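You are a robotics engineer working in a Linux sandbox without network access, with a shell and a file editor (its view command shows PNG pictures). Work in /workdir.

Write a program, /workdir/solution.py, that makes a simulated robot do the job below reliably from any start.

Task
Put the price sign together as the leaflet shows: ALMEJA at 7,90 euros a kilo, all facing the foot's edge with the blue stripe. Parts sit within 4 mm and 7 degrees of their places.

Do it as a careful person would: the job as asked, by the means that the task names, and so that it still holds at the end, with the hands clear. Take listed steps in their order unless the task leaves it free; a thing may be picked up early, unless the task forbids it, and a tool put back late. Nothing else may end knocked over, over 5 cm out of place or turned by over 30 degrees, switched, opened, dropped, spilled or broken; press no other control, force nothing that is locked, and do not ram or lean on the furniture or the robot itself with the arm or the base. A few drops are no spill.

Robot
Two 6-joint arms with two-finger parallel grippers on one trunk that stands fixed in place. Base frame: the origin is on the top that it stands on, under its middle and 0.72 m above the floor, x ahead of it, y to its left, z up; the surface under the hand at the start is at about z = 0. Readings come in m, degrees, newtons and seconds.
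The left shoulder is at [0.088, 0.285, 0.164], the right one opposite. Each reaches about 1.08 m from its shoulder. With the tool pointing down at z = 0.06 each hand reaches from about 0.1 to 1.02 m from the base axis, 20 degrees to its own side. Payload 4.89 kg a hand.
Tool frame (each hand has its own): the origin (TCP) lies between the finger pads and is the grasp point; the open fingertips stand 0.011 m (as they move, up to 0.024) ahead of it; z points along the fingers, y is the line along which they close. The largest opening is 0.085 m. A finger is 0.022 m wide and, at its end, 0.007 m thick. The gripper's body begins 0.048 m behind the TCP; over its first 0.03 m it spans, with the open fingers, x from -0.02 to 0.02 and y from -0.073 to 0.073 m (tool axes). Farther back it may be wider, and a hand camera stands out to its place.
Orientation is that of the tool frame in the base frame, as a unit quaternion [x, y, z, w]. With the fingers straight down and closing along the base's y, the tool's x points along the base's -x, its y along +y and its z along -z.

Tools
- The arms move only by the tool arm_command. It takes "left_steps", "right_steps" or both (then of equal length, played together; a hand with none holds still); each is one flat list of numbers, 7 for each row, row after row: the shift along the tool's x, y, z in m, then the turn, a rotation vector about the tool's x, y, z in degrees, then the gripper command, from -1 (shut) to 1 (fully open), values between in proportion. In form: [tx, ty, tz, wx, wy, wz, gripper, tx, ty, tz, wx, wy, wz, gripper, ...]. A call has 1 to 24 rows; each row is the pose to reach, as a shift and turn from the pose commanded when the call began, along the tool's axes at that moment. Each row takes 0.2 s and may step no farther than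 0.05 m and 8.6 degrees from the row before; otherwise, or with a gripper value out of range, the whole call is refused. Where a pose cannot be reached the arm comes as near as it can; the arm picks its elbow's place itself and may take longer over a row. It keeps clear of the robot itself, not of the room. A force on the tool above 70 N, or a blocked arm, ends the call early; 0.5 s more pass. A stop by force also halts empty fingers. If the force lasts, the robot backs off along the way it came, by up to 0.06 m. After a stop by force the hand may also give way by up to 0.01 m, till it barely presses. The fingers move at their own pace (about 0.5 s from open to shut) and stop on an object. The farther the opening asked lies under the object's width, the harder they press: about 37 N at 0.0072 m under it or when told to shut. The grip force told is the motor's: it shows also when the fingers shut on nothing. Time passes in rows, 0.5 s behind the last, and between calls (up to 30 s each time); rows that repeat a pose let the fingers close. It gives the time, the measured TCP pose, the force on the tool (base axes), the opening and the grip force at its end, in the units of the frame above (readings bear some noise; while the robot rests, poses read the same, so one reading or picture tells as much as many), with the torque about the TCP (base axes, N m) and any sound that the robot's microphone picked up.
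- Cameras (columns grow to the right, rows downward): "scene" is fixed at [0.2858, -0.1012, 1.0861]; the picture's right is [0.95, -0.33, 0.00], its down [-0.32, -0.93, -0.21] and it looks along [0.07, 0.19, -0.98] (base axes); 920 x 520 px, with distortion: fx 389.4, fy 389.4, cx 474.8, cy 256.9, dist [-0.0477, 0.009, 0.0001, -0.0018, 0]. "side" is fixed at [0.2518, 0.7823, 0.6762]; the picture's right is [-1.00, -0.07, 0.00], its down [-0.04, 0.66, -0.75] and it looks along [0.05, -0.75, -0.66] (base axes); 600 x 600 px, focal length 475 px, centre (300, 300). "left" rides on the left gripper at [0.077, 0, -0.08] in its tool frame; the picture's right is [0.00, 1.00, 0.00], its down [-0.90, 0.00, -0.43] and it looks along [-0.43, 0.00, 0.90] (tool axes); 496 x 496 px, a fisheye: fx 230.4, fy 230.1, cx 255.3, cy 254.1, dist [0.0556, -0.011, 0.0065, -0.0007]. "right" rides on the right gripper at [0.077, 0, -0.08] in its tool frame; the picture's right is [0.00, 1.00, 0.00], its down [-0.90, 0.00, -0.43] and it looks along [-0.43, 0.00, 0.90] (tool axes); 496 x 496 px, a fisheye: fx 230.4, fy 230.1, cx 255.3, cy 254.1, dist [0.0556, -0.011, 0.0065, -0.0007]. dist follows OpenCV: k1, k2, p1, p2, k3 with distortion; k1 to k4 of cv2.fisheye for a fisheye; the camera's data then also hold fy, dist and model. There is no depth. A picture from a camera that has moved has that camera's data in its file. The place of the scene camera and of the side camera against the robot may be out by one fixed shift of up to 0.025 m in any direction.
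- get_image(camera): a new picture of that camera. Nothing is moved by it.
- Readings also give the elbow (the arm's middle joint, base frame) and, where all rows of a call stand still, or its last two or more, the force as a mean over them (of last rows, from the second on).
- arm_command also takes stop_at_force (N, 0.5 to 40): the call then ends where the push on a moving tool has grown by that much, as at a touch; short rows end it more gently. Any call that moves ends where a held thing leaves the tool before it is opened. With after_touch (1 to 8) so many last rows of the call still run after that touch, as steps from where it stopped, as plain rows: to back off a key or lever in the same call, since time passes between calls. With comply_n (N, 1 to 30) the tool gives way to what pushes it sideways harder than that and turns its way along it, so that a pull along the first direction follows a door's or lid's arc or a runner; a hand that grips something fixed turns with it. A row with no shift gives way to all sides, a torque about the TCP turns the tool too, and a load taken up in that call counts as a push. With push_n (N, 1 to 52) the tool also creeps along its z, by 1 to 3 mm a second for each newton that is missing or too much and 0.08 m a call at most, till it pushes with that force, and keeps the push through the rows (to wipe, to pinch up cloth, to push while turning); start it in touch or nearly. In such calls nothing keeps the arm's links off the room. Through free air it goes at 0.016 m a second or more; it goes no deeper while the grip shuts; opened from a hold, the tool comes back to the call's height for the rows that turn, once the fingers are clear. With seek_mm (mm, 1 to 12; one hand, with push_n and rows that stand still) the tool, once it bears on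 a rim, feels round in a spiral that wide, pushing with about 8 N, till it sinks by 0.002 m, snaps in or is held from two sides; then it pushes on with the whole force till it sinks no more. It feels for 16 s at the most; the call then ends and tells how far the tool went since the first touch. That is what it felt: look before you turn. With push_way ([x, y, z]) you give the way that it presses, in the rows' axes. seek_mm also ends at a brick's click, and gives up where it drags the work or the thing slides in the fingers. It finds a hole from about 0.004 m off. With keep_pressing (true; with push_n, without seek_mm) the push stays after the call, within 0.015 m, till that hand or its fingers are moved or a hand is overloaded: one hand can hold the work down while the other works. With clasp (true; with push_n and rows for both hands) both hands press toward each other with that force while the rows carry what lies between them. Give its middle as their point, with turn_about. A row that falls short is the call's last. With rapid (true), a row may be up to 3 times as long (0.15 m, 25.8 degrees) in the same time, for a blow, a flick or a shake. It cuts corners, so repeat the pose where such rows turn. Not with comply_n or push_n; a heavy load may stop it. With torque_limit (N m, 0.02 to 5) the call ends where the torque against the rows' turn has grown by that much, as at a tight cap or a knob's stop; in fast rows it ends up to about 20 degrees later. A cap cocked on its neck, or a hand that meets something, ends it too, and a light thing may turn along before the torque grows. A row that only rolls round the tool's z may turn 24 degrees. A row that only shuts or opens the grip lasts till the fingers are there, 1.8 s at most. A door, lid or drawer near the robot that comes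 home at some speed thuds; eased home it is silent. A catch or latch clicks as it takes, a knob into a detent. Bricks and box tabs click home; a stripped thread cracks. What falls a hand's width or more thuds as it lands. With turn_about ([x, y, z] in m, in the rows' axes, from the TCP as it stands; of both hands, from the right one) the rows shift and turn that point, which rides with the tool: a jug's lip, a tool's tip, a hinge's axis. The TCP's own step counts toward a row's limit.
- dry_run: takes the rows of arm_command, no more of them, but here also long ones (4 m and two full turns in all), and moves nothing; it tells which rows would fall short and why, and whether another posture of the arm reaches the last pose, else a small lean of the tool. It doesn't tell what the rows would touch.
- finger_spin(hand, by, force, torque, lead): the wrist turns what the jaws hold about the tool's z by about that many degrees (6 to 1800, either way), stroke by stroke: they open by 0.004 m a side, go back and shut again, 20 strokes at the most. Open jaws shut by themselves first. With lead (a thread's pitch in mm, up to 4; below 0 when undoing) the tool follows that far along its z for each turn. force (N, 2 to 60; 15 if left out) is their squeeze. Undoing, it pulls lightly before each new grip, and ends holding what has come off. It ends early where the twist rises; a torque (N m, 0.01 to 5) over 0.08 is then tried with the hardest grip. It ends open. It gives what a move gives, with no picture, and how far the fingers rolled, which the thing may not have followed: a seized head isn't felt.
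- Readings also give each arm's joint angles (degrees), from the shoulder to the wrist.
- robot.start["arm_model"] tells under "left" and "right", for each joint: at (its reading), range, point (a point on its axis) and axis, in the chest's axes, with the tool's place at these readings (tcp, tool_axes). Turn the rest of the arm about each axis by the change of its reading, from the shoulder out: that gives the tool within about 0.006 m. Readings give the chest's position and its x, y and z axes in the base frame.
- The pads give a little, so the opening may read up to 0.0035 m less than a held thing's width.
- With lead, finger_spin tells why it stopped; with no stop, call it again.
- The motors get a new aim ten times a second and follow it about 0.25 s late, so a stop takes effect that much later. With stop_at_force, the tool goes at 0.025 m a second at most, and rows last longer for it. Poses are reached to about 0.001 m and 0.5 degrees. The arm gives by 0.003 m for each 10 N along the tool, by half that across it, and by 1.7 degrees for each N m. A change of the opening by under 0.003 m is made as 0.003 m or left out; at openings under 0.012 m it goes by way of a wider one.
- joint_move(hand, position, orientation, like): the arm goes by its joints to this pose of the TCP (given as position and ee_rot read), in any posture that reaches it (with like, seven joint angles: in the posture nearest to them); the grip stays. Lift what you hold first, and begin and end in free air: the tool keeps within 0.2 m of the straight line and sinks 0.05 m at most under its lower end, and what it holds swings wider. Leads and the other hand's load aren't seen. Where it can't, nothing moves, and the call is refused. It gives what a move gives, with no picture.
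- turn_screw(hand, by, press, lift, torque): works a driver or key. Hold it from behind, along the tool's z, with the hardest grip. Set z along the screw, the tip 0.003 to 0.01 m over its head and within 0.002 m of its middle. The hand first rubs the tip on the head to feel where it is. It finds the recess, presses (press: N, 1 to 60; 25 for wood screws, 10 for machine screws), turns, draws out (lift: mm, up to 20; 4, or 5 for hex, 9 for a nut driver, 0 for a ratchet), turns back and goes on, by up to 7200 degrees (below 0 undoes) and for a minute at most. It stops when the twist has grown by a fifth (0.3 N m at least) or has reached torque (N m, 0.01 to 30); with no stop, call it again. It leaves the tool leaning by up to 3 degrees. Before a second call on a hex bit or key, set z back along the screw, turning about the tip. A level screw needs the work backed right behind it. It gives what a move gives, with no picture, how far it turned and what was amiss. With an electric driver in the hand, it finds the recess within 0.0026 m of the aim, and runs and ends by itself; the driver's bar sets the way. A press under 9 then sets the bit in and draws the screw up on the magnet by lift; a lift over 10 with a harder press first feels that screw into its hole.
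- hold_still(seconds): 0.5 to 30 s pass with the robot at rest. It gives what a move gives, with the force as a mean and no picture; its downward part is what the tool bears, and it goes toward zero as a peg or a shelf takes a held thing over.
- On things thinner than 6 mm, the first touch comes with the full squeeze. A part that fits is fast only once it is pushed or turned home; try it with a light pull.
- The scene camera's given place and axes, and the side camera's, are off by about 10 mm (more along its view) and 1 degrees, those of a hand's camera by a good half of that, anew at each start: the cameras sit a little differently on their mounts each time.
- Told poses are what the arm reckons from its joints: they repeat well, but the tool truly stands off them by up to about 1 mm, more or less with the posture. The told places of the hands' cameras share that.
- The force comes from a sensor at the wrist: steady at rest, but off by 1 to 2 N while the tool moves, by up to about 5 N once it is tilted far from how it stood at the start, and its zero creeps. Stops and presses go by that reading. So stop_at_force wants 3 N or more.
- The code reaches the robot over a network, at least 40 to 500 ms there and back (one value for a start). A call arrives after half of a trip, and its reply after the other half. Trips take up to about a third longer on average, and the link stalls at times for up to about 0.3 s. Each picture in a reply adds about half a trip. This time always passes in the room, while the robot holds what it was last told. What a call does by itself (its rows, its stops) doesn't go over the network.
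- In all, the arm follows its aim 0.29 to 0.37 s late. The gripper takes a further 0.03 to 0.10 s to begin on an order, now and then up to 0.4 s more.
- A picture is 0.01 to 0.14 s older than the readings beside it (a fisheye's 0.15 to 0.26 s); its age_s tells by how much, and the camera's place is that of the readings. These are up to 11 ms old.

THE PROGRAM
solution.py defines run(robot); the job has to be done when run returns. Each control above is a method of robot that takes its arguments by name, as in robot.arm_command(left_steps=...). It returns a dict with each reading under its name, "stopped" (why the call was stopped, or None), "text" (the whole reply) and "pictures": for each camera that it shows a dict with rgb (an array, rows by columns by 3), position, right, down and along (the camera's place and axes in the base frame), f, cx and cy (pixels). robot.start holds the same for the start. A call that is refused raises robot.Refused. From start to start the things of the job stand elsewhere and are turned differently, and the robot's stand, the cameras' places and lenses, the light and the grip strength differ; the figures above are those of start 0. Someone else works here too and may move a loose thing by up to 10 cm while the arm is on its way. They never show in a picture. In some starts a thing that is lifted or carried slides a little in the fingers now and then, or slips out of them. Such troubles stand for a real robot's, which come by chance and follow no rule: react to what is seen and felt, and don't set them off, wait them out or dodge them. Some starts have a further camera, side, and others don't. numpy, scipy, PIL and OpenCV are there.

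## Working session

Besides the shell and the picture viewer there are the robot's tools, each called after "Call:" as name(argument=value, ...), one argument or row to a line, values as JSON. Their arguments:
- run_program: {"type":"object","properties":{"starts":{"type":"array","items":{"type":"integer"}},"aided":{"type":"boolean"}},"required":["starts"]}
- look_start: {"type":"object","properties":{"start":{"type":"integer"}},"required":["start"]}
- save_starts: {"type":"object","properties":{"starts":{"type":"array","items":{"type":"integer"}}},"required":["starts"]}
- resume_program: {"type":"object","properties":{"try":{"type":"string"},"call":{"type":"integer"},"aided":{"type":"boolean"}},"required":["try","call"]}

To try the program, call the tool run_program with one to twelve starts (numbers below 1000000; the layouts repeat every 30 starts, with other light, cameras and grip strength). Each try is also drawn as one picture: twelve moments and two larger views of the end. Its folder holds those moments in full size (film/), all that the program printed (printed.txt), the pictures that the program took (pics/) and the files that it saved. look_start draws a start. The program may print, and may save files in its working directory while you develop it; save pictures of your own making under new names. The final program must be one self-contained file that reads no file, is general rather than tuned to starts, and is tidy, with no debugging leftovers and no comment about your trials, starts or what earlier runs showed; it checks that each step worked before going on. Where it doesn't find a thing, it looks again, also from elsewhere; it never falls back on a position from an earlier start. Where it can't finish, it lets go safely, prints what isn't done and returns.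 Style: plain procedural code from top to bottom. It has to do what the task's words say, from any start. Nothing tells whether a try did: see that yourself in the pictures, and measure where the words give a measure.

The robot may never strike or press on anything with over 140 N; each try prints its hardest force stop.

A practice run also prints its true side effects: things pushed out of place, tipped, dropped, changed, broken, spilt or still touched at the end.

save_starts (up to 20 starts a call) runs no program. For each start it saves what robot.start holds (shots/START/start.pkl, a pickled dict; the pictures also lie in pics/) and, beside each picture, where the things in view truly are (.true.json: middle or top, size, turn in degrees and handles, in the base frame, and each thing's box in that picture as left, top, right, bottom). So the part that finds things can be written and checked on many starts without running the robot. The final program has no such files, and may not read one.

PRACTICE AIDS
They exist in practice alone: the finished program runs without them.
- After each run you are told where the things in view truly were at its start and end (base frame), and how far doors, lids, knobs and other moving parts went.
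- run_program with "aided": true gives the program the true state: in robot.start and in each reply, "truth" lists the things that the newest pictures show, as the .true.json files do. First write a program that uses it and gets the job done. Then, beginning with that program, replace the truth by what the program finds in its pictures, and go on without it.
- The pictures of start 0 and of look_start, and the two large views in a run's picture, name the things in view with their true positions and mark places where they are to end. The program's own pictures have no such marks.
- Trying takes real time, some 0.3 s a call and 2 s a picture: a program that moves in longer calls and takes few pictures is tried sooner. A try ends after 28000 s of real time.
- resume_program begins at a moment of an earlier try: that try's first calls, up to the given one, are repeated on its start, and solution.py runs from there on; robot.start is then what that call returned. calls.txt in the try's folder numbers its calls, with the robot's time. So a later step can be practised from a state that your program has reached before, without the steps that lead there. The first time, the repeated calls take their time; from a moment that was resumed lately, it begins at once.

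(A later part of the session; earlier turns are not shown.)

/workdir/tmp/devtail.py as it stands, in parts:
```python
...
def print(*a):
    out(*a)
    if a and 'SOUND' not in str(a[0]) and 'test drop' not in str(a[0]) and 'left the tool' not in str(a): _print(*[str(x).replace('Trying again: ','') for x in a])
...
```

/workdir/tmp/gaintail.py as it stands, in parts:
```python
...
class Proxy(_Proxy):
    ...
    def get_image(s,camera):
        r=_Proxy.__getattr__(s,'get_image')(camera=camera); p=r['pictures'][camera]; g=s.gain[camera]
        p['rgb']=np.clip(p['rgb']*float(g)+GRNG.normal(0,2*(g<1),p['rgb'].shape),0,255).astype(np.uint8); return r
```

```bash
cd /workdir; ls src; wc -l src/*; cat src/i_do*
```

```text
a_shapes.py
b_arm.py
c_move.py
d_see.py
e_find.py
f_view.py
g_plan.py
h_survey.py
i_do.py
  165 src/a_shapes.py
  135 src/b_arm.py
  242 src/c_move.py
  224 src/d_see.py
  249 src/e_find.py
   36 src/f_view.py
  189 src/g_plan.py
  299 src/h_survey.py
  370 src/i_do.py
 1909 total


# ---------------------------------------------------------------- keeping track

THIN = 0.02         # a part thinner than this lies square between the pads, and can only slide and swivel there
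# The agreement, on the whole and at the least, that close views must show.
PROOF = {"foot": (0.22, 0.17), "stem": (0.15, 0.1), "holder": (0.3, 0.25), "plate": (0.3, 0.22), "tile": (0.2, 0.12)}


def update_holds(cell):
    for hand, (name, _) in cell.held.items():
        cell.held[hand] = name, inv(cell.tool[hand]) @ cell.things[name]


def refit(cell, views, leeways, blurs):
    """Fits things to these views, and keeps what is known of the holds in step."""
    fit(cell, views, cell.things, leeways, blurs, SLACK)
    update_holds(cell)


def confirm(cell, views, name):
    """Makes sure that the views show a thing at its pose. A pose that outlasts new surveys needs less proof."""
    if name in cell.strays - cell.seated and (over := upside_down(cell, views, name)) is not None:
        cell.things[name] = over
        update_holds(cell)
        raise Trouble(f"the {name} is the other way up")
    seen = agreement(cell, views, name, cell.things)
    note("confirm", name, seen.whole, seen.least)
    if np.divide((seen.whole, seen.least), PROOF[kind_of(name)]).min() < 0.75 ** doubts_about(cell, name):
        cell.doubts.append((name, cell.things[name]))
        raise Lost(f"the {name} is not where it should be")


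def check_surroundings(cell, views):
    """Makes sure that none of the large things in sight has been moved."""
    for name in {*FLAT, "holder"} & set(resting(cell)):
        scene = dict(cell.things)
        fit(cell, views, scene, {name: SNUG}, (4, 2.5, 1.5, 1))
        seen = agreement(cell, views, name, scene)
        note("around", name, seen.whole, seen.least, seen.points)
        if seen.points > 80 and seen.whole < 0.2 * 0.75 ** doubts_about(cell, name):
            cell.doubts.append((name, cell.things[name]))
            raise Lost(f"the {name} has been moved")


def in_fingers(cell, hand, shift_mm, degrees):
    """The leeway of a held part."""
    askew = 0.05 if cell.width[hand] < THIN else degrees
    return np.r_[[shift_mm / 1000] * 3, np.radians([askew, degrees, askew])]


def track_held(cell, views, hand):
    """Finds how a part sits in the fingers, where it may have slid or turned."""
    name = cell.held[hand][0]
    pads = cell.tool[hand] @ shift(z=fingertip(cell.width[hand]) - 0.008)
    if cell.width[hand] < THIN:
        cell.things[name] = squared_to(cell.things[name], pads[:3, 1], pads[:3, 3])
    expected, spread = cell.things[name], in_fingers(cell, hand, 5, 8)
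    refit(cell, views, {name: spread}, (4, 2.5, *FINE))
    seen = agreement(cell, views, name, cell.things)
    if seen.least < 0.4:
        slides = [pads @ shift(x, 0, z) @ turn("y", angle) @ inv(pads) @ expected
                  for x, z, angle in grid((-0.02, -0.01, 0, 0.01, 0.02), (-0.01, 0, 0.01), (-36, -18, 0, 18, 36))]
        score, T = best_fit(cell, views, name, cell.things, slides, spread, COARSE)
        if score > seen.score + 0.07:
            cell.things[name] = T
            refit(cell, views, {name: spread}, FINE)
    note("held", name, to_twist(inv(expected) @ cell.things[name]))
    confirm(cell, views, name)


def track_sign(cell, views, more_leeways=()):
    """Fits the sign as far as it is built, together with the part that is on its way in."""
    before = cell.things["foot"]
    fit(cell, views, cell.things, {"foot": leeway(2, 0.01, 0.3, 1)}, (4, 2.5, *FINE), SLACK)
    for name in cell.seated - {"foot"}:
        cell.things[name] = cell.things["foot"] @ inv(before) @ cell.things[name]
    leeways = {**dict.fromkeys(cell.seated & {"stem", "holder"}, IN_SEAT), "foot": leeway(0.5, 0.01, 0.3, 0.3),
               **dict(more_leeways)}
    refit(cell, views, leeways, (2.5, *FINE))
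    confirm(cell, views, "holder" if "holder" in cell.seated else "foot")


# ---------------------------------------------------------------- handling

STEM_TURNS = [about_middle("stem", turn("x", over) @ turn("z", about)) for over, about in grid((0, 180), (0, 180))]
AIMS, AIM_STEP = [(0, 0), (0, 1), (0, -1), (1, 0), (-1, 0), (1, 1), (-1, -1), (1, -1), (-1, 1)], 0.0018


def close_on(cell, hand, name, grip):
    """From the stand-off, goes in and shuts the fingers on a part."""
    tool = cell.things[name] @ grip.pose
    glide(cell, hand, tool @ shift(z=-STAND_OFF))
    short = feel(cell, hand, tool, 0.005, 5)
    if short < 0.003:
        if grip.width > 0.04 and name != "holder" and abs(grip.pose[1, 2]) > 0.6:
            # A flat part has little edge to hold by. The fingertips feel for what it lies on, and shut just over that.
            advance = fingertip(grip.width) - fingertip(grip.opening)
            feel(cell, hand, tool @ shift(z=advance + 0.004), 0.001, 3)
            note("floor", (inv(tool) @ cell.tool[hand])[2, 3] - advance)
            glide(cell, hand, cell.tool[hand] @ shift(z=-advance - 0.0005))
        set_grip(cell, hand, 0)
        note("closed", name, short, cell.width[hand], grip.width)
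        if -0.0035 < cell.width[hand] - grip.width < 0.003:
            cell.held_width[hand] = cell.width[hand]
            return
    set_grip(cell, hand, max(grip.opening, cell.width[hand] + 0.005))
    glide(cell, hand, tool @ shift(z=-STAND_OFF))
    raise Lost(f"the {hand} hand did not get the {name}")


def let_go(cell, hand):
    """Opens the fingers and backs away."""
    opening = present_grip(cell, hand).opening
    del cell.held[hand]
    set_grip(cell, hand, opening)
    glide(cell, hand, cell.tool[hand] @ shift(z=-STAND_OFF), 0.012)


def pick_up(cell, hand, name, grip):
    tool = cell.things[name] @ grip.pose
    set_grip(cell, hand, grip.opening)
    go_to(cell, hand, tool @ shift(z=-STAND_OFF), [tool, shift(z=RISE) @ tool])
    views = [look(cell, hand)]
    refit(cell, views, {name: leeway(1.5, 2, 0.7)}, (2.5, *FINE))
    settle(cell, views, name)
    confirm(cell, views, name)
    check_surroundings(cell, views)
    close_on(cell, hand, name, grip)
    cell.held[hand] = name, inv(grip.pose)
    if feel(cell, hand, shift(z=0.02) @ cell.tool[hand], 0.004, 15) > 0.004:
        let_go(cell, hand)
        raise Lost(f"the {name} does not come free")
    glide(cell, hand, shift(z=RISE - 0.02) @ cell.tool[hand])


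def hand_over(cell, giver, name, plan):
    """The other hand takes the part in the air."""
    taker, grip = OTHER[giver], plan.second_grip
    go_to(cell, giver, plan.meeting @ plan.grip.pose)
    set_grip(cell, taker, grip.opening)
    travel(cell, taker, plan.meeting @ grip.pose @ shift(z=-STAND_OFF))
    track_held(cell, [look(cell, hand) for hand in HANDS], giver)
    if not hands_clear(present_grip(cell, giver), grip, 0.004):
        raise Trouble(f"the {name} has slid in the fingers")
    close_on(cell, taker, name, grip)
    cell.held[taker] = name, inv(cell.tool[taker]) @ cell.things[name]
    let_go(cell, giver)
    park(cell, giver)


def fetch(cell, name, plan):
    """Gets a part into a hand as planned. Returns that hand."""
    note("plan", name, plan, cell.things[name], cell.things[name])
    if plan.hand not in cell.held:
        pick_up(cell, plan.hand, name, plan.grip)
    if plan.second_grip is None:
        return plan.hand
    hand_over(cell, plan.hand, name, plan)
    return OTHER[plan.hand]


def set_aside(cell, name):
    """Sets a part down, turned as it is, on a bare patch of the table away from where it is now."""
    bare = top_view(cell, cell.overview, "grey", 0.004, resting(cell)) < -0.4
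    room = cv2.distanceTransform(bare.astype(np.uint8), cv2.DIST_L2, 5) * MAP_STEP
    spots = grid(MAP_X[::6], MAP_Y[::6], [0])[room[::6, ::6].ravel() > norm(extent_of(name)) / 2 + 0.01]
    spots = spots[np.argsort(norm(spots - centre_of(cell, name), axis=1))][:24:3]
    balls = moved(cell.things[name], part_balls(name))
    underneath = centre_of(cell, name) * [1, 1, 0] + UP * (balls[:, 2] - balls[:, 3]).min()
    goals = [pose(spot - underneath) @ cell.things[name] for spot in spots]
    plan = plan_carry(cell, name, goals, handover=False)
    if plan is None:
        raise Lost(f"there is no way to set the {name} aside")
    hand = fetch(cell, name, plan)
    tool = goals[plan.goal] @ inv(cell.held[hand][1])
    go_to(cell, hand, shift(z=RISE) @ tool, [tool])
    feel(cell, hand, shift(z=-0.006) @ tool, 0.004, 4)
    let_go(cell, hand)


def drag(cell, name):
    """Slides a flat part, under a fingertip, to where there is more room round it."""
    plan = plan_drag(cell, name) if name != "holder" and abs(cell.things[name][2, 1]) > 0.85 else None
    if plan is None:
        raise Lost(f"the {name} is out of reach")
    hand, press, way = plan
    tool = cell.things[name] @ press.pose
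    note("drag", name, hand, way.round(3), float(np.degrees(np.arccos(-tool[2, 2]))))
    set_grip(cell, hand, 0)
    go_to(cell, hand, tool @ shift(z=-STAND_OFF), [tool, pose(way) @ tool])
    if 0.001 < feel(cell, hand, tool @ shift(z=0.006), 0.003, 3) < 0.012:
        start = cell.tool[hand]
        play(cell, hand, line(start, pose(way) @ start, [0, 0, 0, *eased(13)]),
             push_n=4, push_way=[float(v) for v in -start[2, :3]], stop_at_force=25)
        cell.things[name] = pose(way) @ cell.things[name]
    glide(cell, hand, cell.tool[hand] @ shift(z=-STAND_OFF), 0.012)


def sink(cell, hand, home, depth):
    """Lowers a held part into its socket, till it stands on the bottom. On the rim, it is tried a little aside."""
    name = cell.held[hand][0]
    for x, y in AIMS:
        aim = pose(from_side(cell.things["foot"], x, y, 0) * AIM_STEP) @ home
        glide(cell, hand, shift(z=depth + 0.005) @ aim)
        heights = [np.inf]
        # Rubbing ends a move too, so it goes on for as long as the part gets deeper, and more firmly once past the rim.
        while len(heights) < 2 or heights[-1] < heights[-2] - 0.001:
            heights.append(feel(cell, hand, shift(z=-0.008) @ aim, 0.002, 9 if heights[-1] < depth - 0.005 else 4) - 0.008)
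            note("aim", x, y, heights[-1])
            if heights[-1] < -0.0065:
                raise Lost(f"the {name} found no bottom")
            if heights[-1] < 0.0035:
                return
    raise Trouble(f"the {name} did not go in")


def put_in(cell, hand, name):
    """Brings the held part over its place, lines it up under the other hand's eye, and sets it in."""
    parent, _, depth = STEPS[name]
    watcher = OTHER[hand]

    def over_place(height):
        return place_of(cell, name) @ shift(z=height) @ inv(cell.held[hand][1])

    way = [over_place(0), over_place(RISE), over_place(0) @ shift(z=-STAND_OFF)]
    go_to(cell, hand, way[1], way)
    mouth = apply(place_of(cell, name), 0.015 * UP)
    sides = [[from_side(cell.things["foot"], x, y, 0.7) for y in (-1, 1)] for x in (-0.6, 0.6)]
    views = [look_at(cell, watcher, parent, mouth, sides[0], 0.18, way), look(cell, hand)]
    track_held(cell, views, hand)
    track_sign(cell, views, {name: in_fingers(cell, hand, 1.5, 2)})
    check_surroundings(cell, views)
    note("high", name, to_twist(inv(place_of(cell, name)) @ cell.things[name]))
    if not close_to(way[0], over_place(0), 0.01, 7):
        raise Trouble(f"the {name} has slid in the fingers")

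    glide(cell, hand, over_place(RISE))
    try:
        if feel(cell, hand, over_place(depth + 0.007), 0.005, 4) > 0.003:
            raise Trouble(f"the {name} met something above its place")
        views = [look(cell, watcher), look_at(cell, watcher, parent, mouth, sides[1], 0.18, way), look(cell, hand)]
        track_held(cell, views, hand)
        track_sign(cell, views, {name: in_fingers(cell, hand, 1.5, 2)})
        note("low", name, to_twist(inv(place_of(cell, name)) @ cell.things[name]))
        sink(cell, hand, over_place(0), depth)
    except Trouble:
        if hand in cell.held:
            glide(cell, hand, shift(z=way[1][2, 3] - cell.tool[hand][2, 3]) @ cell.tool[hand], 0.01)
        raise
    let_go(cell, hand)
    cell.things[name] = place_of(cell, name)
    views = [look(cell, watcher), look(cell, hand)]
    track_sign(cell, views, {name: SNUG})
    confirm(cell, views, name)
    note("done", name, to_twist(inv(place_of(cell, name)) @ cell.things[name]))
    if not sits_well(cell, name):
        raise Lost(f"the {name} does not sit well")


def in_the_way(cell, name):
    """A part that has to go before this one can be done, or None: a wrong tile in its pocket, or the holder over the stem.
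    The holder also has to go when the stem is not to be seen, or keeps failing, since it may hide it."""
    if name == "stem" and "holder" in cell.things:
        if "stem" in cell.things and cell.failures != 5:
            lifted = np.array([moved(shift(z=up) @ cell.things["stem"], part_balls("stem")) for up in np.linspace(0.01, RISE, 5)])
            return "holder" if thing_gaps({"holder": cell.things["holder"]}, lifted).min() < 0.003 else None
        return "holder" if cell.failures in (1, 5) else None
    return next((other for other, T in without(cell.things, name, *cell.seated).items()
                 if kind_of(other) == "tile" and apart(T, place_of(cell, name))[0] < 0.01), None)


def inspect(cell, names):
    """Looks at parts in their places, from two sides in front of the sign, and reads their print."""
    sides = [from_side(cell.things["foot"], x, -1, 0.7) for x in (-0.6, 0.6)]
    hand = "left" if centre_of(cell, "foot")[1] + 0.1 * sum(sides)[1] > 0 else "right"
    target = np.mean([centre_of(cell, name) for name in names], axis=0)
    park(cell, OTHER[hand])
    views = [look_at(cell, hand, names[0], target, [side], 0.2) for side in sides]
    track_sign(cell, views)
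    for name in names:
        poses = [cell.things[name], *leaning(place_of(cell, name))]
        cell.things[name] = best_fit(cell, views, name, cell.things, poses, IN_SEAT, (2.5, *FINE))[1]
        confirm(cell, views, name)
        if kind_of(name) in SLEEVES and not any(read_face(cell, view, name) for view in views):
            views.append(look_at(cell, hand, name, centre_of(cell, name), [sum(sides)], 0.2))
            if not read_face(cell, views[-1], name):
                raise Trouble(f"the print of the {name} is not to be seen")
        note("final", name, to_twist(inv(place_of(cell, name)) @ cell.things.get(name, np.eye(4))))
        if name not in cell.things or not sits_well(cell, name):
            cell.seated.discard(name)
            raise Lost(f"the {name} does not sit well")


def assemble(cell, name):
    """Gets a part into its place."""
    if not cell.held and (other := in_the_way(cell, name)) is not None:
        set_aside(cell, other)
        survey(cell)
    find_part(cell, name)
    turns = STEM_TURNS if name == "stem" else [np.eye(4)]
    goals = [place_of(cell, name) @ T for T in turns]
    cell.things[name] = min((cell.things[name] @ T for T in turns), key=lambda T: apart(T, goals[0])[1])
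    update_holds(cell)
    if not cell.held and sits_well(cell, name):
        inspect(cell, [name])
    else:
        plan = plan_carry(cell, name, goals)
        if plan is None and kind_of(name) == "tile" and not cell.held and name not in cell.put_off:
            cell.put_off.add(name)
            raise Trouble(f"the {name} has to wait till the other tiles have made room")
        # A part that has no good grip, or keeps failing, is first got into another pose.
        if plan is None or cell.failures == 6:
            (set_aside if cell.held else drag)(cell, name)
            raise Lost(f"there was no good grip on the {name}")
        hand = fetch(cell, name, plan)
        cell.held[hand] = name, cell.held[hand][1] @ inv(turns[plan.goal])
        cell.things[name] = cell.tool[hand] @ cell.held[hand][1]
        put_in(cell, hand, name)
    cell.seated.add(name)


# ---------------------------------------------------------------- the job

def build_sign(cell):
    """Goes through the steps, and takes stock again when one fails. Tells whether the sign is done."""
    lost, failures_in_all = True, 0
    while cell.failures < 12 and failures_in_all < 40:
        try:
            if lost:
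                survey(cell)
                lost = False
            if not cell.calibrated:
                calibrate(cell)
            missing = in_hands(cell) + sorted(without(STEPS, *cell.seated), key=lambda name: name in cell.put_off)
            if not missing:
                inspect(cell, list(STEPS)[1:])
                return True
            if missing[0] not in STEPS:
                set_aside(cell, missing[0])
                continue
            assemble(cell, missing[0])
            cell.failures, cell.doubts = 0, []
        except (Trouble, cell.robot.Refused) as trouble:
            note("TROUBLE")
            print(f"Trying again: {trouble}.")
            cell.failures, failures_in_all = cell.failures + 1, failures_in_all + 1
            lost = lost or isinstance(trouble, Lost) or cell.failures % 3 == 0
    return False


def withdraw(cell, hand):
    """Puts down what the hand still holds, and parks it."""
    try:
        if hand in cell.held:
            set_aside(cell, cell.held[hand][0])
        park(cell, hand)
    except (Trouble, cell.robot.Refused) as trouble:
        print(f"The {hand} hand is not parked: {trouble}.")


def run(robot):
    cell = new_cell(robot)
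    for hand in HANDS:
        glide(cell, hand, shift(z=max(0, SURVEY_HEIGHT + 0.02 - cell.tool[hand][2, 3])) @ cell.tool[hand])
    done = build_sign(cell)
    for hand in sorted(HANDS, key=lambda hand: hand not in cell.held):
        withdraw(cell, hand)
    missing = [name for name in STEPS if name not in cell.seated]
    print("The sign is put together." if done else f"Not done: {', '.join(missing) or 'the last check of the sign'}.")
```

View /workdir/runs/033_start137/film.png

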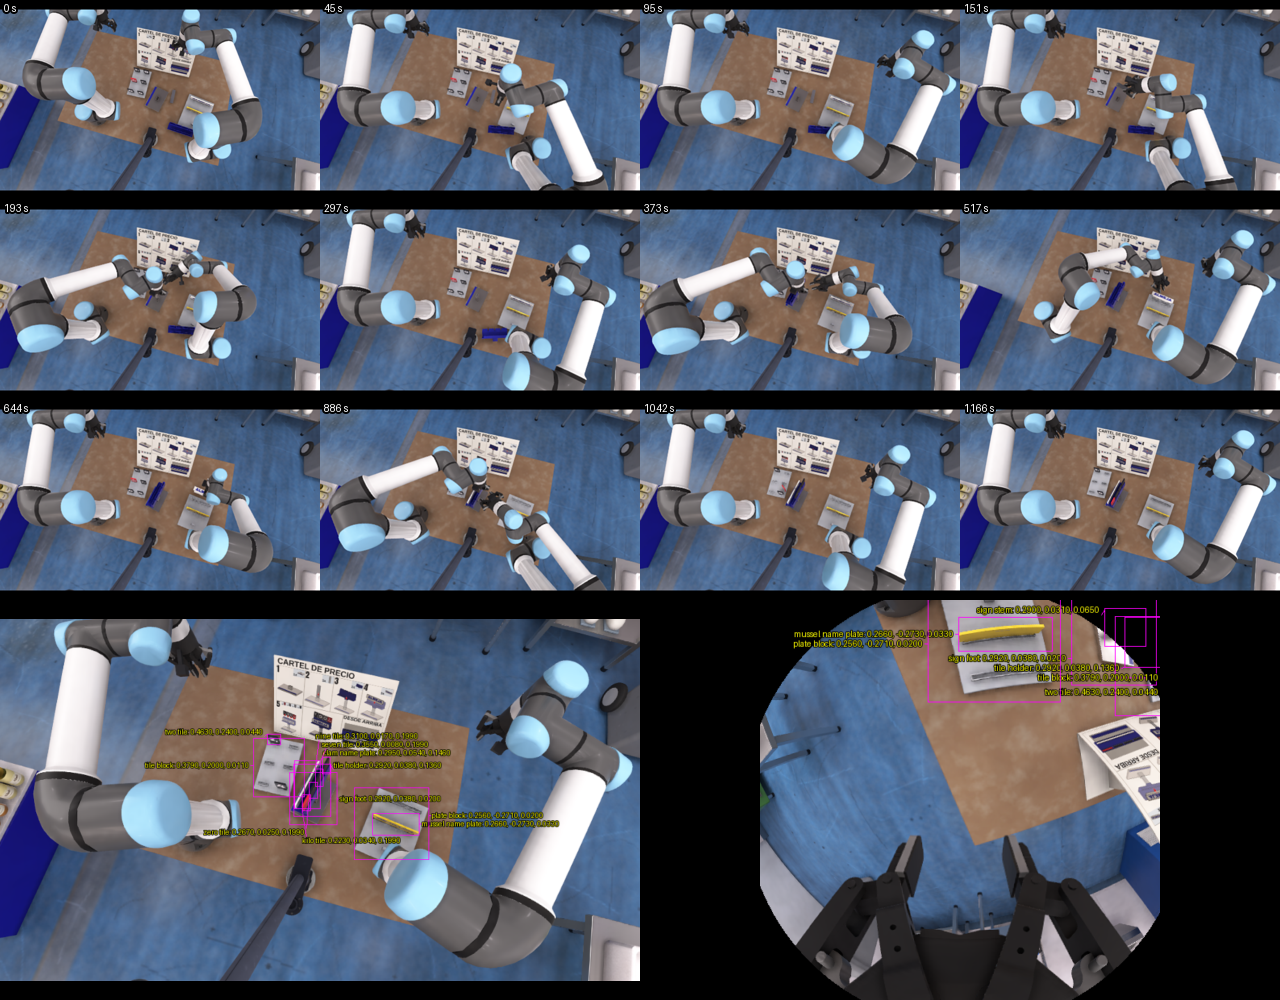

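```bash
cd /workdir && cat > solution.py <<'EOF'
from PIL import Image


def run(robot):
    print(robot.start.get("stopped"))
    print(robot.start.get("text"))
    for hand in ("right", "left", "scene"):
        Image.fromarray(robot.get_image(camera=hand)["pictures"][hand]["rgb"]).save(f"probe_{hand}.png")
EOF
cat src/c_move.py
```

```text
# ---------------------------------------------------------------- moving
# The cell holds what is known: the robot's readings, where the things are, and what each hand holds.

class Trouble(Exception):
    """A step did not work as planned."""


class Lost(Trouble):
    """A thing is not where it was thought to be."""


def new_cell(robot):
    cell = SimpleNamespace(
        robot=robot, tool={}, joints={}, width={},      # the readings of each hand
        grip=dict.fromkeys(HANDS, FULL_OPENING),        # the opening asked of each hand
        mount=dict.fromkeys(HANDS, np.eye(4)),          # how each camera sits off its told place
        table_tint={},                                  # how the table last looked to each camera
        held={}, held_width={},                         # a hand's part with its pose in the tool's frame; its width
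        things={},                                      # the pose of each thing
        seated={"foot"},                                # parts in their places
        faced=set(), read=set(),                        # parts whose front is known; tiles whose figure was read
        strays=set(),                                   # plates and tiles that were found outside their sleeves
        put_off=set(),                                  # tiles that go in after the others
        overview=[], calibrated=False,
        failures=0, doubts=[],                          # since the last step was done; things with poses they were not seen at
        random=np.random.default_rng(0))
    take_readings(cell, robot.start)
    return cell


def take_readings(cell, reply):
    for hand in HANDS:
        cell.tool[hand] = pose(reply[f"{hand}_position"], Rotation.from_quat(reply[f"{hand}_ee_rot"]).as_matrix())
        cell.joints[hand] = np.radians(np.delete(reply[f"{hand}_joint angles"], 2))
        cell.width[hand] = max(reply[f"{hand}_gripper_width"], 0.0)
    for hand, (name, in_tool) in cell.held.items():
        cell.things[name] = cell.tool[hand] @ in_tool
    return reply


def play(cell, hand, path, **options):
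    """Takes the tool through these poses, a row each, for as long as it keeps up. Tells whether a call was stopped."""
    while path and close_to(cell.tool[hand], path[0], 0.049, 8.5):
        rows = []
        for T in path[:24]:
            twist = to_twist(inv(cell.tool[hand]) @ T)
            rows += [*twist[:3], *np.degrees(twist[3:]), 2 * cell.grip[hand] / FULL_OPENING - 1]
        reply = take_readings(cell, cell.robot.arm_command(**{f"{hand}_steps": [float(v) for v in rows]}, **options))
        for holder, (name, _) in list(cell.held.items()):
            if cell.width[holder] < cell.held_width[holder] - 0.004:
                del cell.held[holder]
                raise Lost(f"the {name} slipped out of the {holder} hand")
        if reply["stopped"]:
            return True
        path = path[24:]
    return False


def line(start, end, fractions):
    twist = to_twist(inv(start) @ end)
    return [start @ from_twist(twist * fraction) for fraction in fractions]


def eased(rows):
    """Fractions of a way that starts and ends softly, and at its fastest would take so many rows."""
    count = max(2, int(np.ceil(rows * np.pi / 2)))
    return (1 - np.cos(np.pi * np.arange(1, count + 1) / count)) / 2


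def glide(cell, hand, goal, step=0.02):
    """A straight move through free air."""
    distance, angle = apart(cell.tool[hand], goal)
    if play(cell, hand, line(cell.tool[hand], goal, eased(max(distance / step, angle / 5))) + [goal]):
        raise Lost(f"the {hand} hand was stopped on its way")


def feel(cell, hand, goal, step, force):
    """A slow straight move that ends at a touch. Returns how far short of the goal it ended."""
    count = int(apart(cell.tool[hand], goal)[0] / step) + 1
    play(cell, hand, line(cell.tool[hand], goal, np.arange(1, count + 1) / count), stop_at_force=force)
    return apart(cell.tool[hand], goal)[0]


def set_grip(cell, hand, opening):
    cell.grip[hand] = min(opening, FULL_OPENING)
    play(cell, hand, [cell.tool[hand]] * 3)


def thing_gaps(things, balls):
    """The gap from each ball to the table or the nearest of these things. Wide gaps count as 5 cm."""
    gaps = np.minimum(balls[..., 2] - balls[..., 3], 0.05)
    for name, T in things.items():
        boxes, points = BULKS[kind_of(name)], apply(inv(T), balls[..., :3])
        near = box_distance([(np.min(boxes, axis=(0, 1)), np.max(boxes, axis=(0, 1)))], points) - balls[..., 3] < gaps
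        if near.any():
            gaps[near] = np.minimum(gaps[near], box_distance(boxes, points[near]) - balls[near][:, 3])
    return gaps


def hand_balls(cell, hand):
    """The gripper and what it holds, in the tool's frame."""
    balls = gripper_balls(cell.width[hand])
    if hand in cell.held:
        name, in_tool = cell.held[hand]
        balls = np.vstack([balls, moved(in_tool, part_balls(name))])
    return balls


def body_balls(hand, q, carried):
    return np.vstack([arm_balls(hand, q), moved(tool_at(hand, q), carried)])


def without(things, *names):
    return {name: T for name, T in things.items() if name not in names}


def arm_gaps(hand, configurations, carried, things, other_arm):
    """For each configuration, each ball's gap to the things, the table and the rest of the robot, and last the flip gap."""
    balls = np.array([body_balls(hand, q, carried) for q in configurations])
    gaps = np.minimum(thing_gaps(things, balls), ball_gaps(balls, np.vstack([MAST_BALLS, BASE_BALLS[OTHER[hand]], other_arm])))
    for row, own in zip(gaps, balls):
        near_end = np.vstack([own[:UPPER_ARM_END], BASE_BALLS[hand]])
        row[FOREARM_END:] = np.minimum(row[FOREARM_END:], ball_gaps(own[FOREARM_END:], near_end))
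        row[ARM_END:] = np.minimum(row[ARM_END:], ball_gaps(own[ARM_END:], own[UPPER_ARM_END:FOREARM_END]))
    # The shoulder's balls are oversized, since the robot keeps its other hand that far off.
    gaps[:, :SHOULDER_END] += 0.033
    return np.c_[gaps, [flip_gap(q) for q in configurations]]


def in_hands(cell):
    return [name for name, _ in cell.held.values()]


def resting(cell):
    return without(cell.things, *in_hands(cell))


def gaps_now(cell, hand, configurations):
    """The arm's gaps in these configurations, as things stand."""
    other = OTHER[hand]
    return arm_gaps(hand, configurations, hand_balls(cell, hand), resting(cell),
                    body_balls(other, cell.joints[other], hand_balls(cell, other)))


def rows_between(hand, start, end):
    """How many rows it takes at full pace to go from one configuration straight to another."""
    tools = [tool_at(hand, q) for q in np.linspace(start, end, 9)]
    return 8 * max(max(distance / 0.042, angle / 7.5) for distance, angle in map(apart, tools, tools[1:]))


PARKS = [np.radians([swing, -10, 100, 90, 90, 0]) for swing in (-20, -55, -90)]
PARK_OVER_TABLE = np.radians([5, -15, 112, 97, 90, 0])


def over_table(points):
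    return np.all((points[..., 0] < 0.62) & (np.abs(points[..., 1]) < 0.46))


def find_route(cell, hand, goal, margin):
    """The corners of a free way in joint space from here to the goal configuration, or None."""
    start = cell.joints[hand]
    needed = np.minimum(margin, gaps_now(cell, hand, [start, goal]).min(0) - 0.002)

    def free(a, b):
        way = np.linspace(a, b, 4 + 2 * int(rows_between(hand, a, b)))
        return all(np.all(gaps_now(cell, hand, way[k::4]) > needed) for k in (2, 0, 1, 3))

    def raised(q, height):
        T = tool_at(hand, q)
        higher = joints_for(hand, shift(z=height - T[2, 3]) @ T) if T[2, 3] < height - 0.01 else None
        return [] if higher is None else [higher]

    near = apart(tool_at(hand, start), tool_at(hand, goal))[0] < 0.1
    for height in [0] * int(near) + [0.2, 0.28, 0.36]:
        corners = [start, *raised(start, height), *raised(goal, height), goal]
        if all(map(free, corners, corners[1:])):
            return corners

    # Grow a tree of ways from either end, till both reach the same configuration.
    vias = [via for q in (start, goal) for height in (0.2, 0.3, 0.4) for via in raised(q, height)] + PARKS
    vias += [centre + cell.random.normal(0, spread, 6) for spread in np.linspace(0.15, 0.7, 50)
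             for centre in (start, goal, (start + goal) / 2)]
    trees = [[start]], [[goal]]
    for via in np.clip(vias, JOINT_LOW + 0.02, JOINT_HIGH - 0.02):
        place = tool_at(hand, via)[:3, 3]
        allowed = place[0] > 0.05 and place[2] < 0.65 and (hand not in cell.held or over_table(place))
        if allowed and np.all(gaps_now(cell, hand, [via]) > needed):
            ways = []
            for tree in trees:
                nearest = sorted(tree, key=lambda way: norm(way[-1] - via) + 0.4 * len(way))[:2]
                ways += itertools.islice((way + [via] for way in nearest if free(way[-1], via)), 1)
                tree += [way for way in ways[-1:] if way[0] is tree[0][0]]
            if len(ways) == 2:
                return ways[0] + ways[1][-2::-1]
    return None


def try_travel(cell, hand, goal, margin=0.02):
    """Takes the tool to this pose, round whatever is in the way. Tells whether it got there."""
    q = joints_for(hand, goal)
    if q is not None and np.abs(q - cell.joints[hand]).max() < 0.004:
        return True
    corners = None if q is None else find_route(cell, hand, q, margin)
    if corners is None:
        return False
    path = [tool_at(hand, a + (b - a) * fraction) for a, b in zip(corners, corners[1:])
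            for fraction in eased(rows_between(hand, a, b))]
    if play(cell, hand, path + path[-1:] * 2):
        raise Lost(f"the {hand} hand was stopped on its way")
    return close_to(cell.tool[hand], goal, 0.006, 3)


def parking(cell, hand):
    return tool_at(hand, PARK_OVER_TABLE if hand in cell.held else PARKS[0])


def travel(cell, hand, goal):
    """Takes the tool to this pose. If need be the other arm gets out of the way, and the way is a narrow one."""
    other = OTHER[hand]
    for aside in [] if other in cell.held else PARKS[::2]:
        if try_travel(cell, hand, goal):
            return
        try_travel(cell, other, tool_at(other, aside))
    if not try_travel(cell, hand, goal) and not try_travel(cell, hand, goal, 0.007):
        raise Lost(f"there is no free way for the {hand} hand")


def park(cell, hand):
    travel(cell, hand, parking(cell, hand))


def go_to(cell, hand, goal, then=()):
    """Travels to a pose, with the other arm out of the way there and at the poses that are to follow."""
    other, carried = OTHER[hand], hand_balls(cell, hand)
    configurations = [q for q in (joints_for(hand, T) for T in [goal, *then]) if q is not None]
    needed = np.vstack([body_balls(hand, q, carried) for q in configurations + [cell.joints[hand]]])
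    place = max([cell.joints[other]] + PARKS,
                key=lambda q: min(ball_gaps(needed, body_balls(other, q, hand_balls(cell, other))).min(), 0.03))
    travel(cell, other, tool_at(other, place))
    travel(cell, hand, goal)
```

Call:
resume_program(
  try="033_start137",
  call=189,
)

```text
start 137: the program ran to its end; ended at 550 s after 3 calls; force stops 1, the hardest at 70 N; side effects: none; picture: runs/034_start137/film.png
truly, at the start (base frame, m): sign foot middle [0.292, 0.038, 0.02], turned 169.0 degrees; sign stem middle [0.341, -0.072, 0.006], turned -87.0 degrees; tile holder middle [0.114, -0.185, 0.043], turned -94.0 degrees; clam name plate middle [0.352, -0.285, 0.033], turned -98.0 degrees; seven tile middle [0.38, 0.163, 0.044], turned -88.0 degrees; nine tile middle [0.465, 0.166, 0.044], turned -88.0 degrees; zero tile middle [0.293, 0.234, 0.044], turned -88.0 degrees; kilo tile middle [0.378, 0.237, 0.044], turned -88.0 degrees; leaflet middle [0.615, 0.057, 0.133], turned -88.0 degrees; two tile middle [0.463, 0.24, 0.044], turned -88.0 degrees; four tile middle [0.295, 0.16, 0.044], turned -88.0 degrees; tile block middle [0.379, 0.2, 0.011], turned -88.0 degrees; mussel name plate middle [0.268, -0.273, 0.033], turned -98.0 degrees
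truly, at the end (base frame, m): sign foot middle [0.292, 0.038, 0.02], turned 169.0 degrees; sign stem middle [0.29, 0.031, 0.065], turned -11.0 degrees; tile holder middle [0.292, 0.037, 0.136], turned 169.0 degrees; clam name plate middle [0.407, -0.294, 0.003], turned -98.0 degrees; seven tile middle [0.38, 0.163, 0.044], turned -88.0 degrees; nine tile middle [0.465, 0.166, 0.044], turned -88.0 degrees; zero tile middle [0.293, 0.234, 0.044], turned -88.0 degrees; kilo tile middle [0.378, 0.237, 0.044], turned -88.0 degrees; mussel name plate middle [0.266, -0.273, 0.033], turned -98.0 degrees; plate block middle [0.256, -0.271, 0.02], turned -98.0 degrees; two tile middle [0.463, 0.24, 0.044], turned -88.0 degrees; leaflet middle [0.615, 0.057, 0.133], turned -88.0 degrees; tile block middle [0.379, 0.2, 0.011], turned -88.0 degrees
stopped in row 2 (right hand): the force on the tool passed its limit at 70 N (the readings are from after the stop); the commanded pose is now the measured one
clock: 548.9
left_position: [0.5005, 0.4376, 0.3416]
left_ee_rot: [-0.174, 0.985, -0.001, 0.001]
left_wrist_force: [0.1, -0.2, 0.1]
left_mean force: [0.02, -0.37, 0.14]
left_ft_torque: [0.04, -0.01, -0.04]
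left_gripper_width: 0.0244
left_grip_force: 0.0
left_joint angles: [-20.0, -9.8, 0.0, 99.7, 90.0, 89.9, 0.0]
left_elbow: [-0.0059, 0.3889, 0.5831]
right_position: [0.3953, -0.2916, 0.0327]
right_ee_rot: [-0.646, 0.748, 0.113, -0.102]
right_wrist_force: [-0.2, 0.0, 0.0]
right_mean force: [-1.25, 0.36, 11.95]
right_ft_torque: [-0.02, 0.02, 0.05]
right_gripper_width: 0.0
right_grip_force: 24.9
right_joint angles: [-2.1, 6.3, 0.0, 132.1, 121.0, 88.4, -84.0]
right_elbow: [0.107, -0.4149, 0.5861]
right joints allow a turn about the tool's z of: [260.0, -90.0]
chest position: [0.0004, -0.0001, 0.164]
chest axes: [[1.0, 0.0, 0.0], [0.0, 1.0, 0.0], [0.0, 0.0, 1.0]]
stops so far: 1, the hardest at 70 N
stopped in row 2 (right hand): the force on the tool passed its limit at 70 N (the readings are from after the stop); the commanded pose is now the measured one
```

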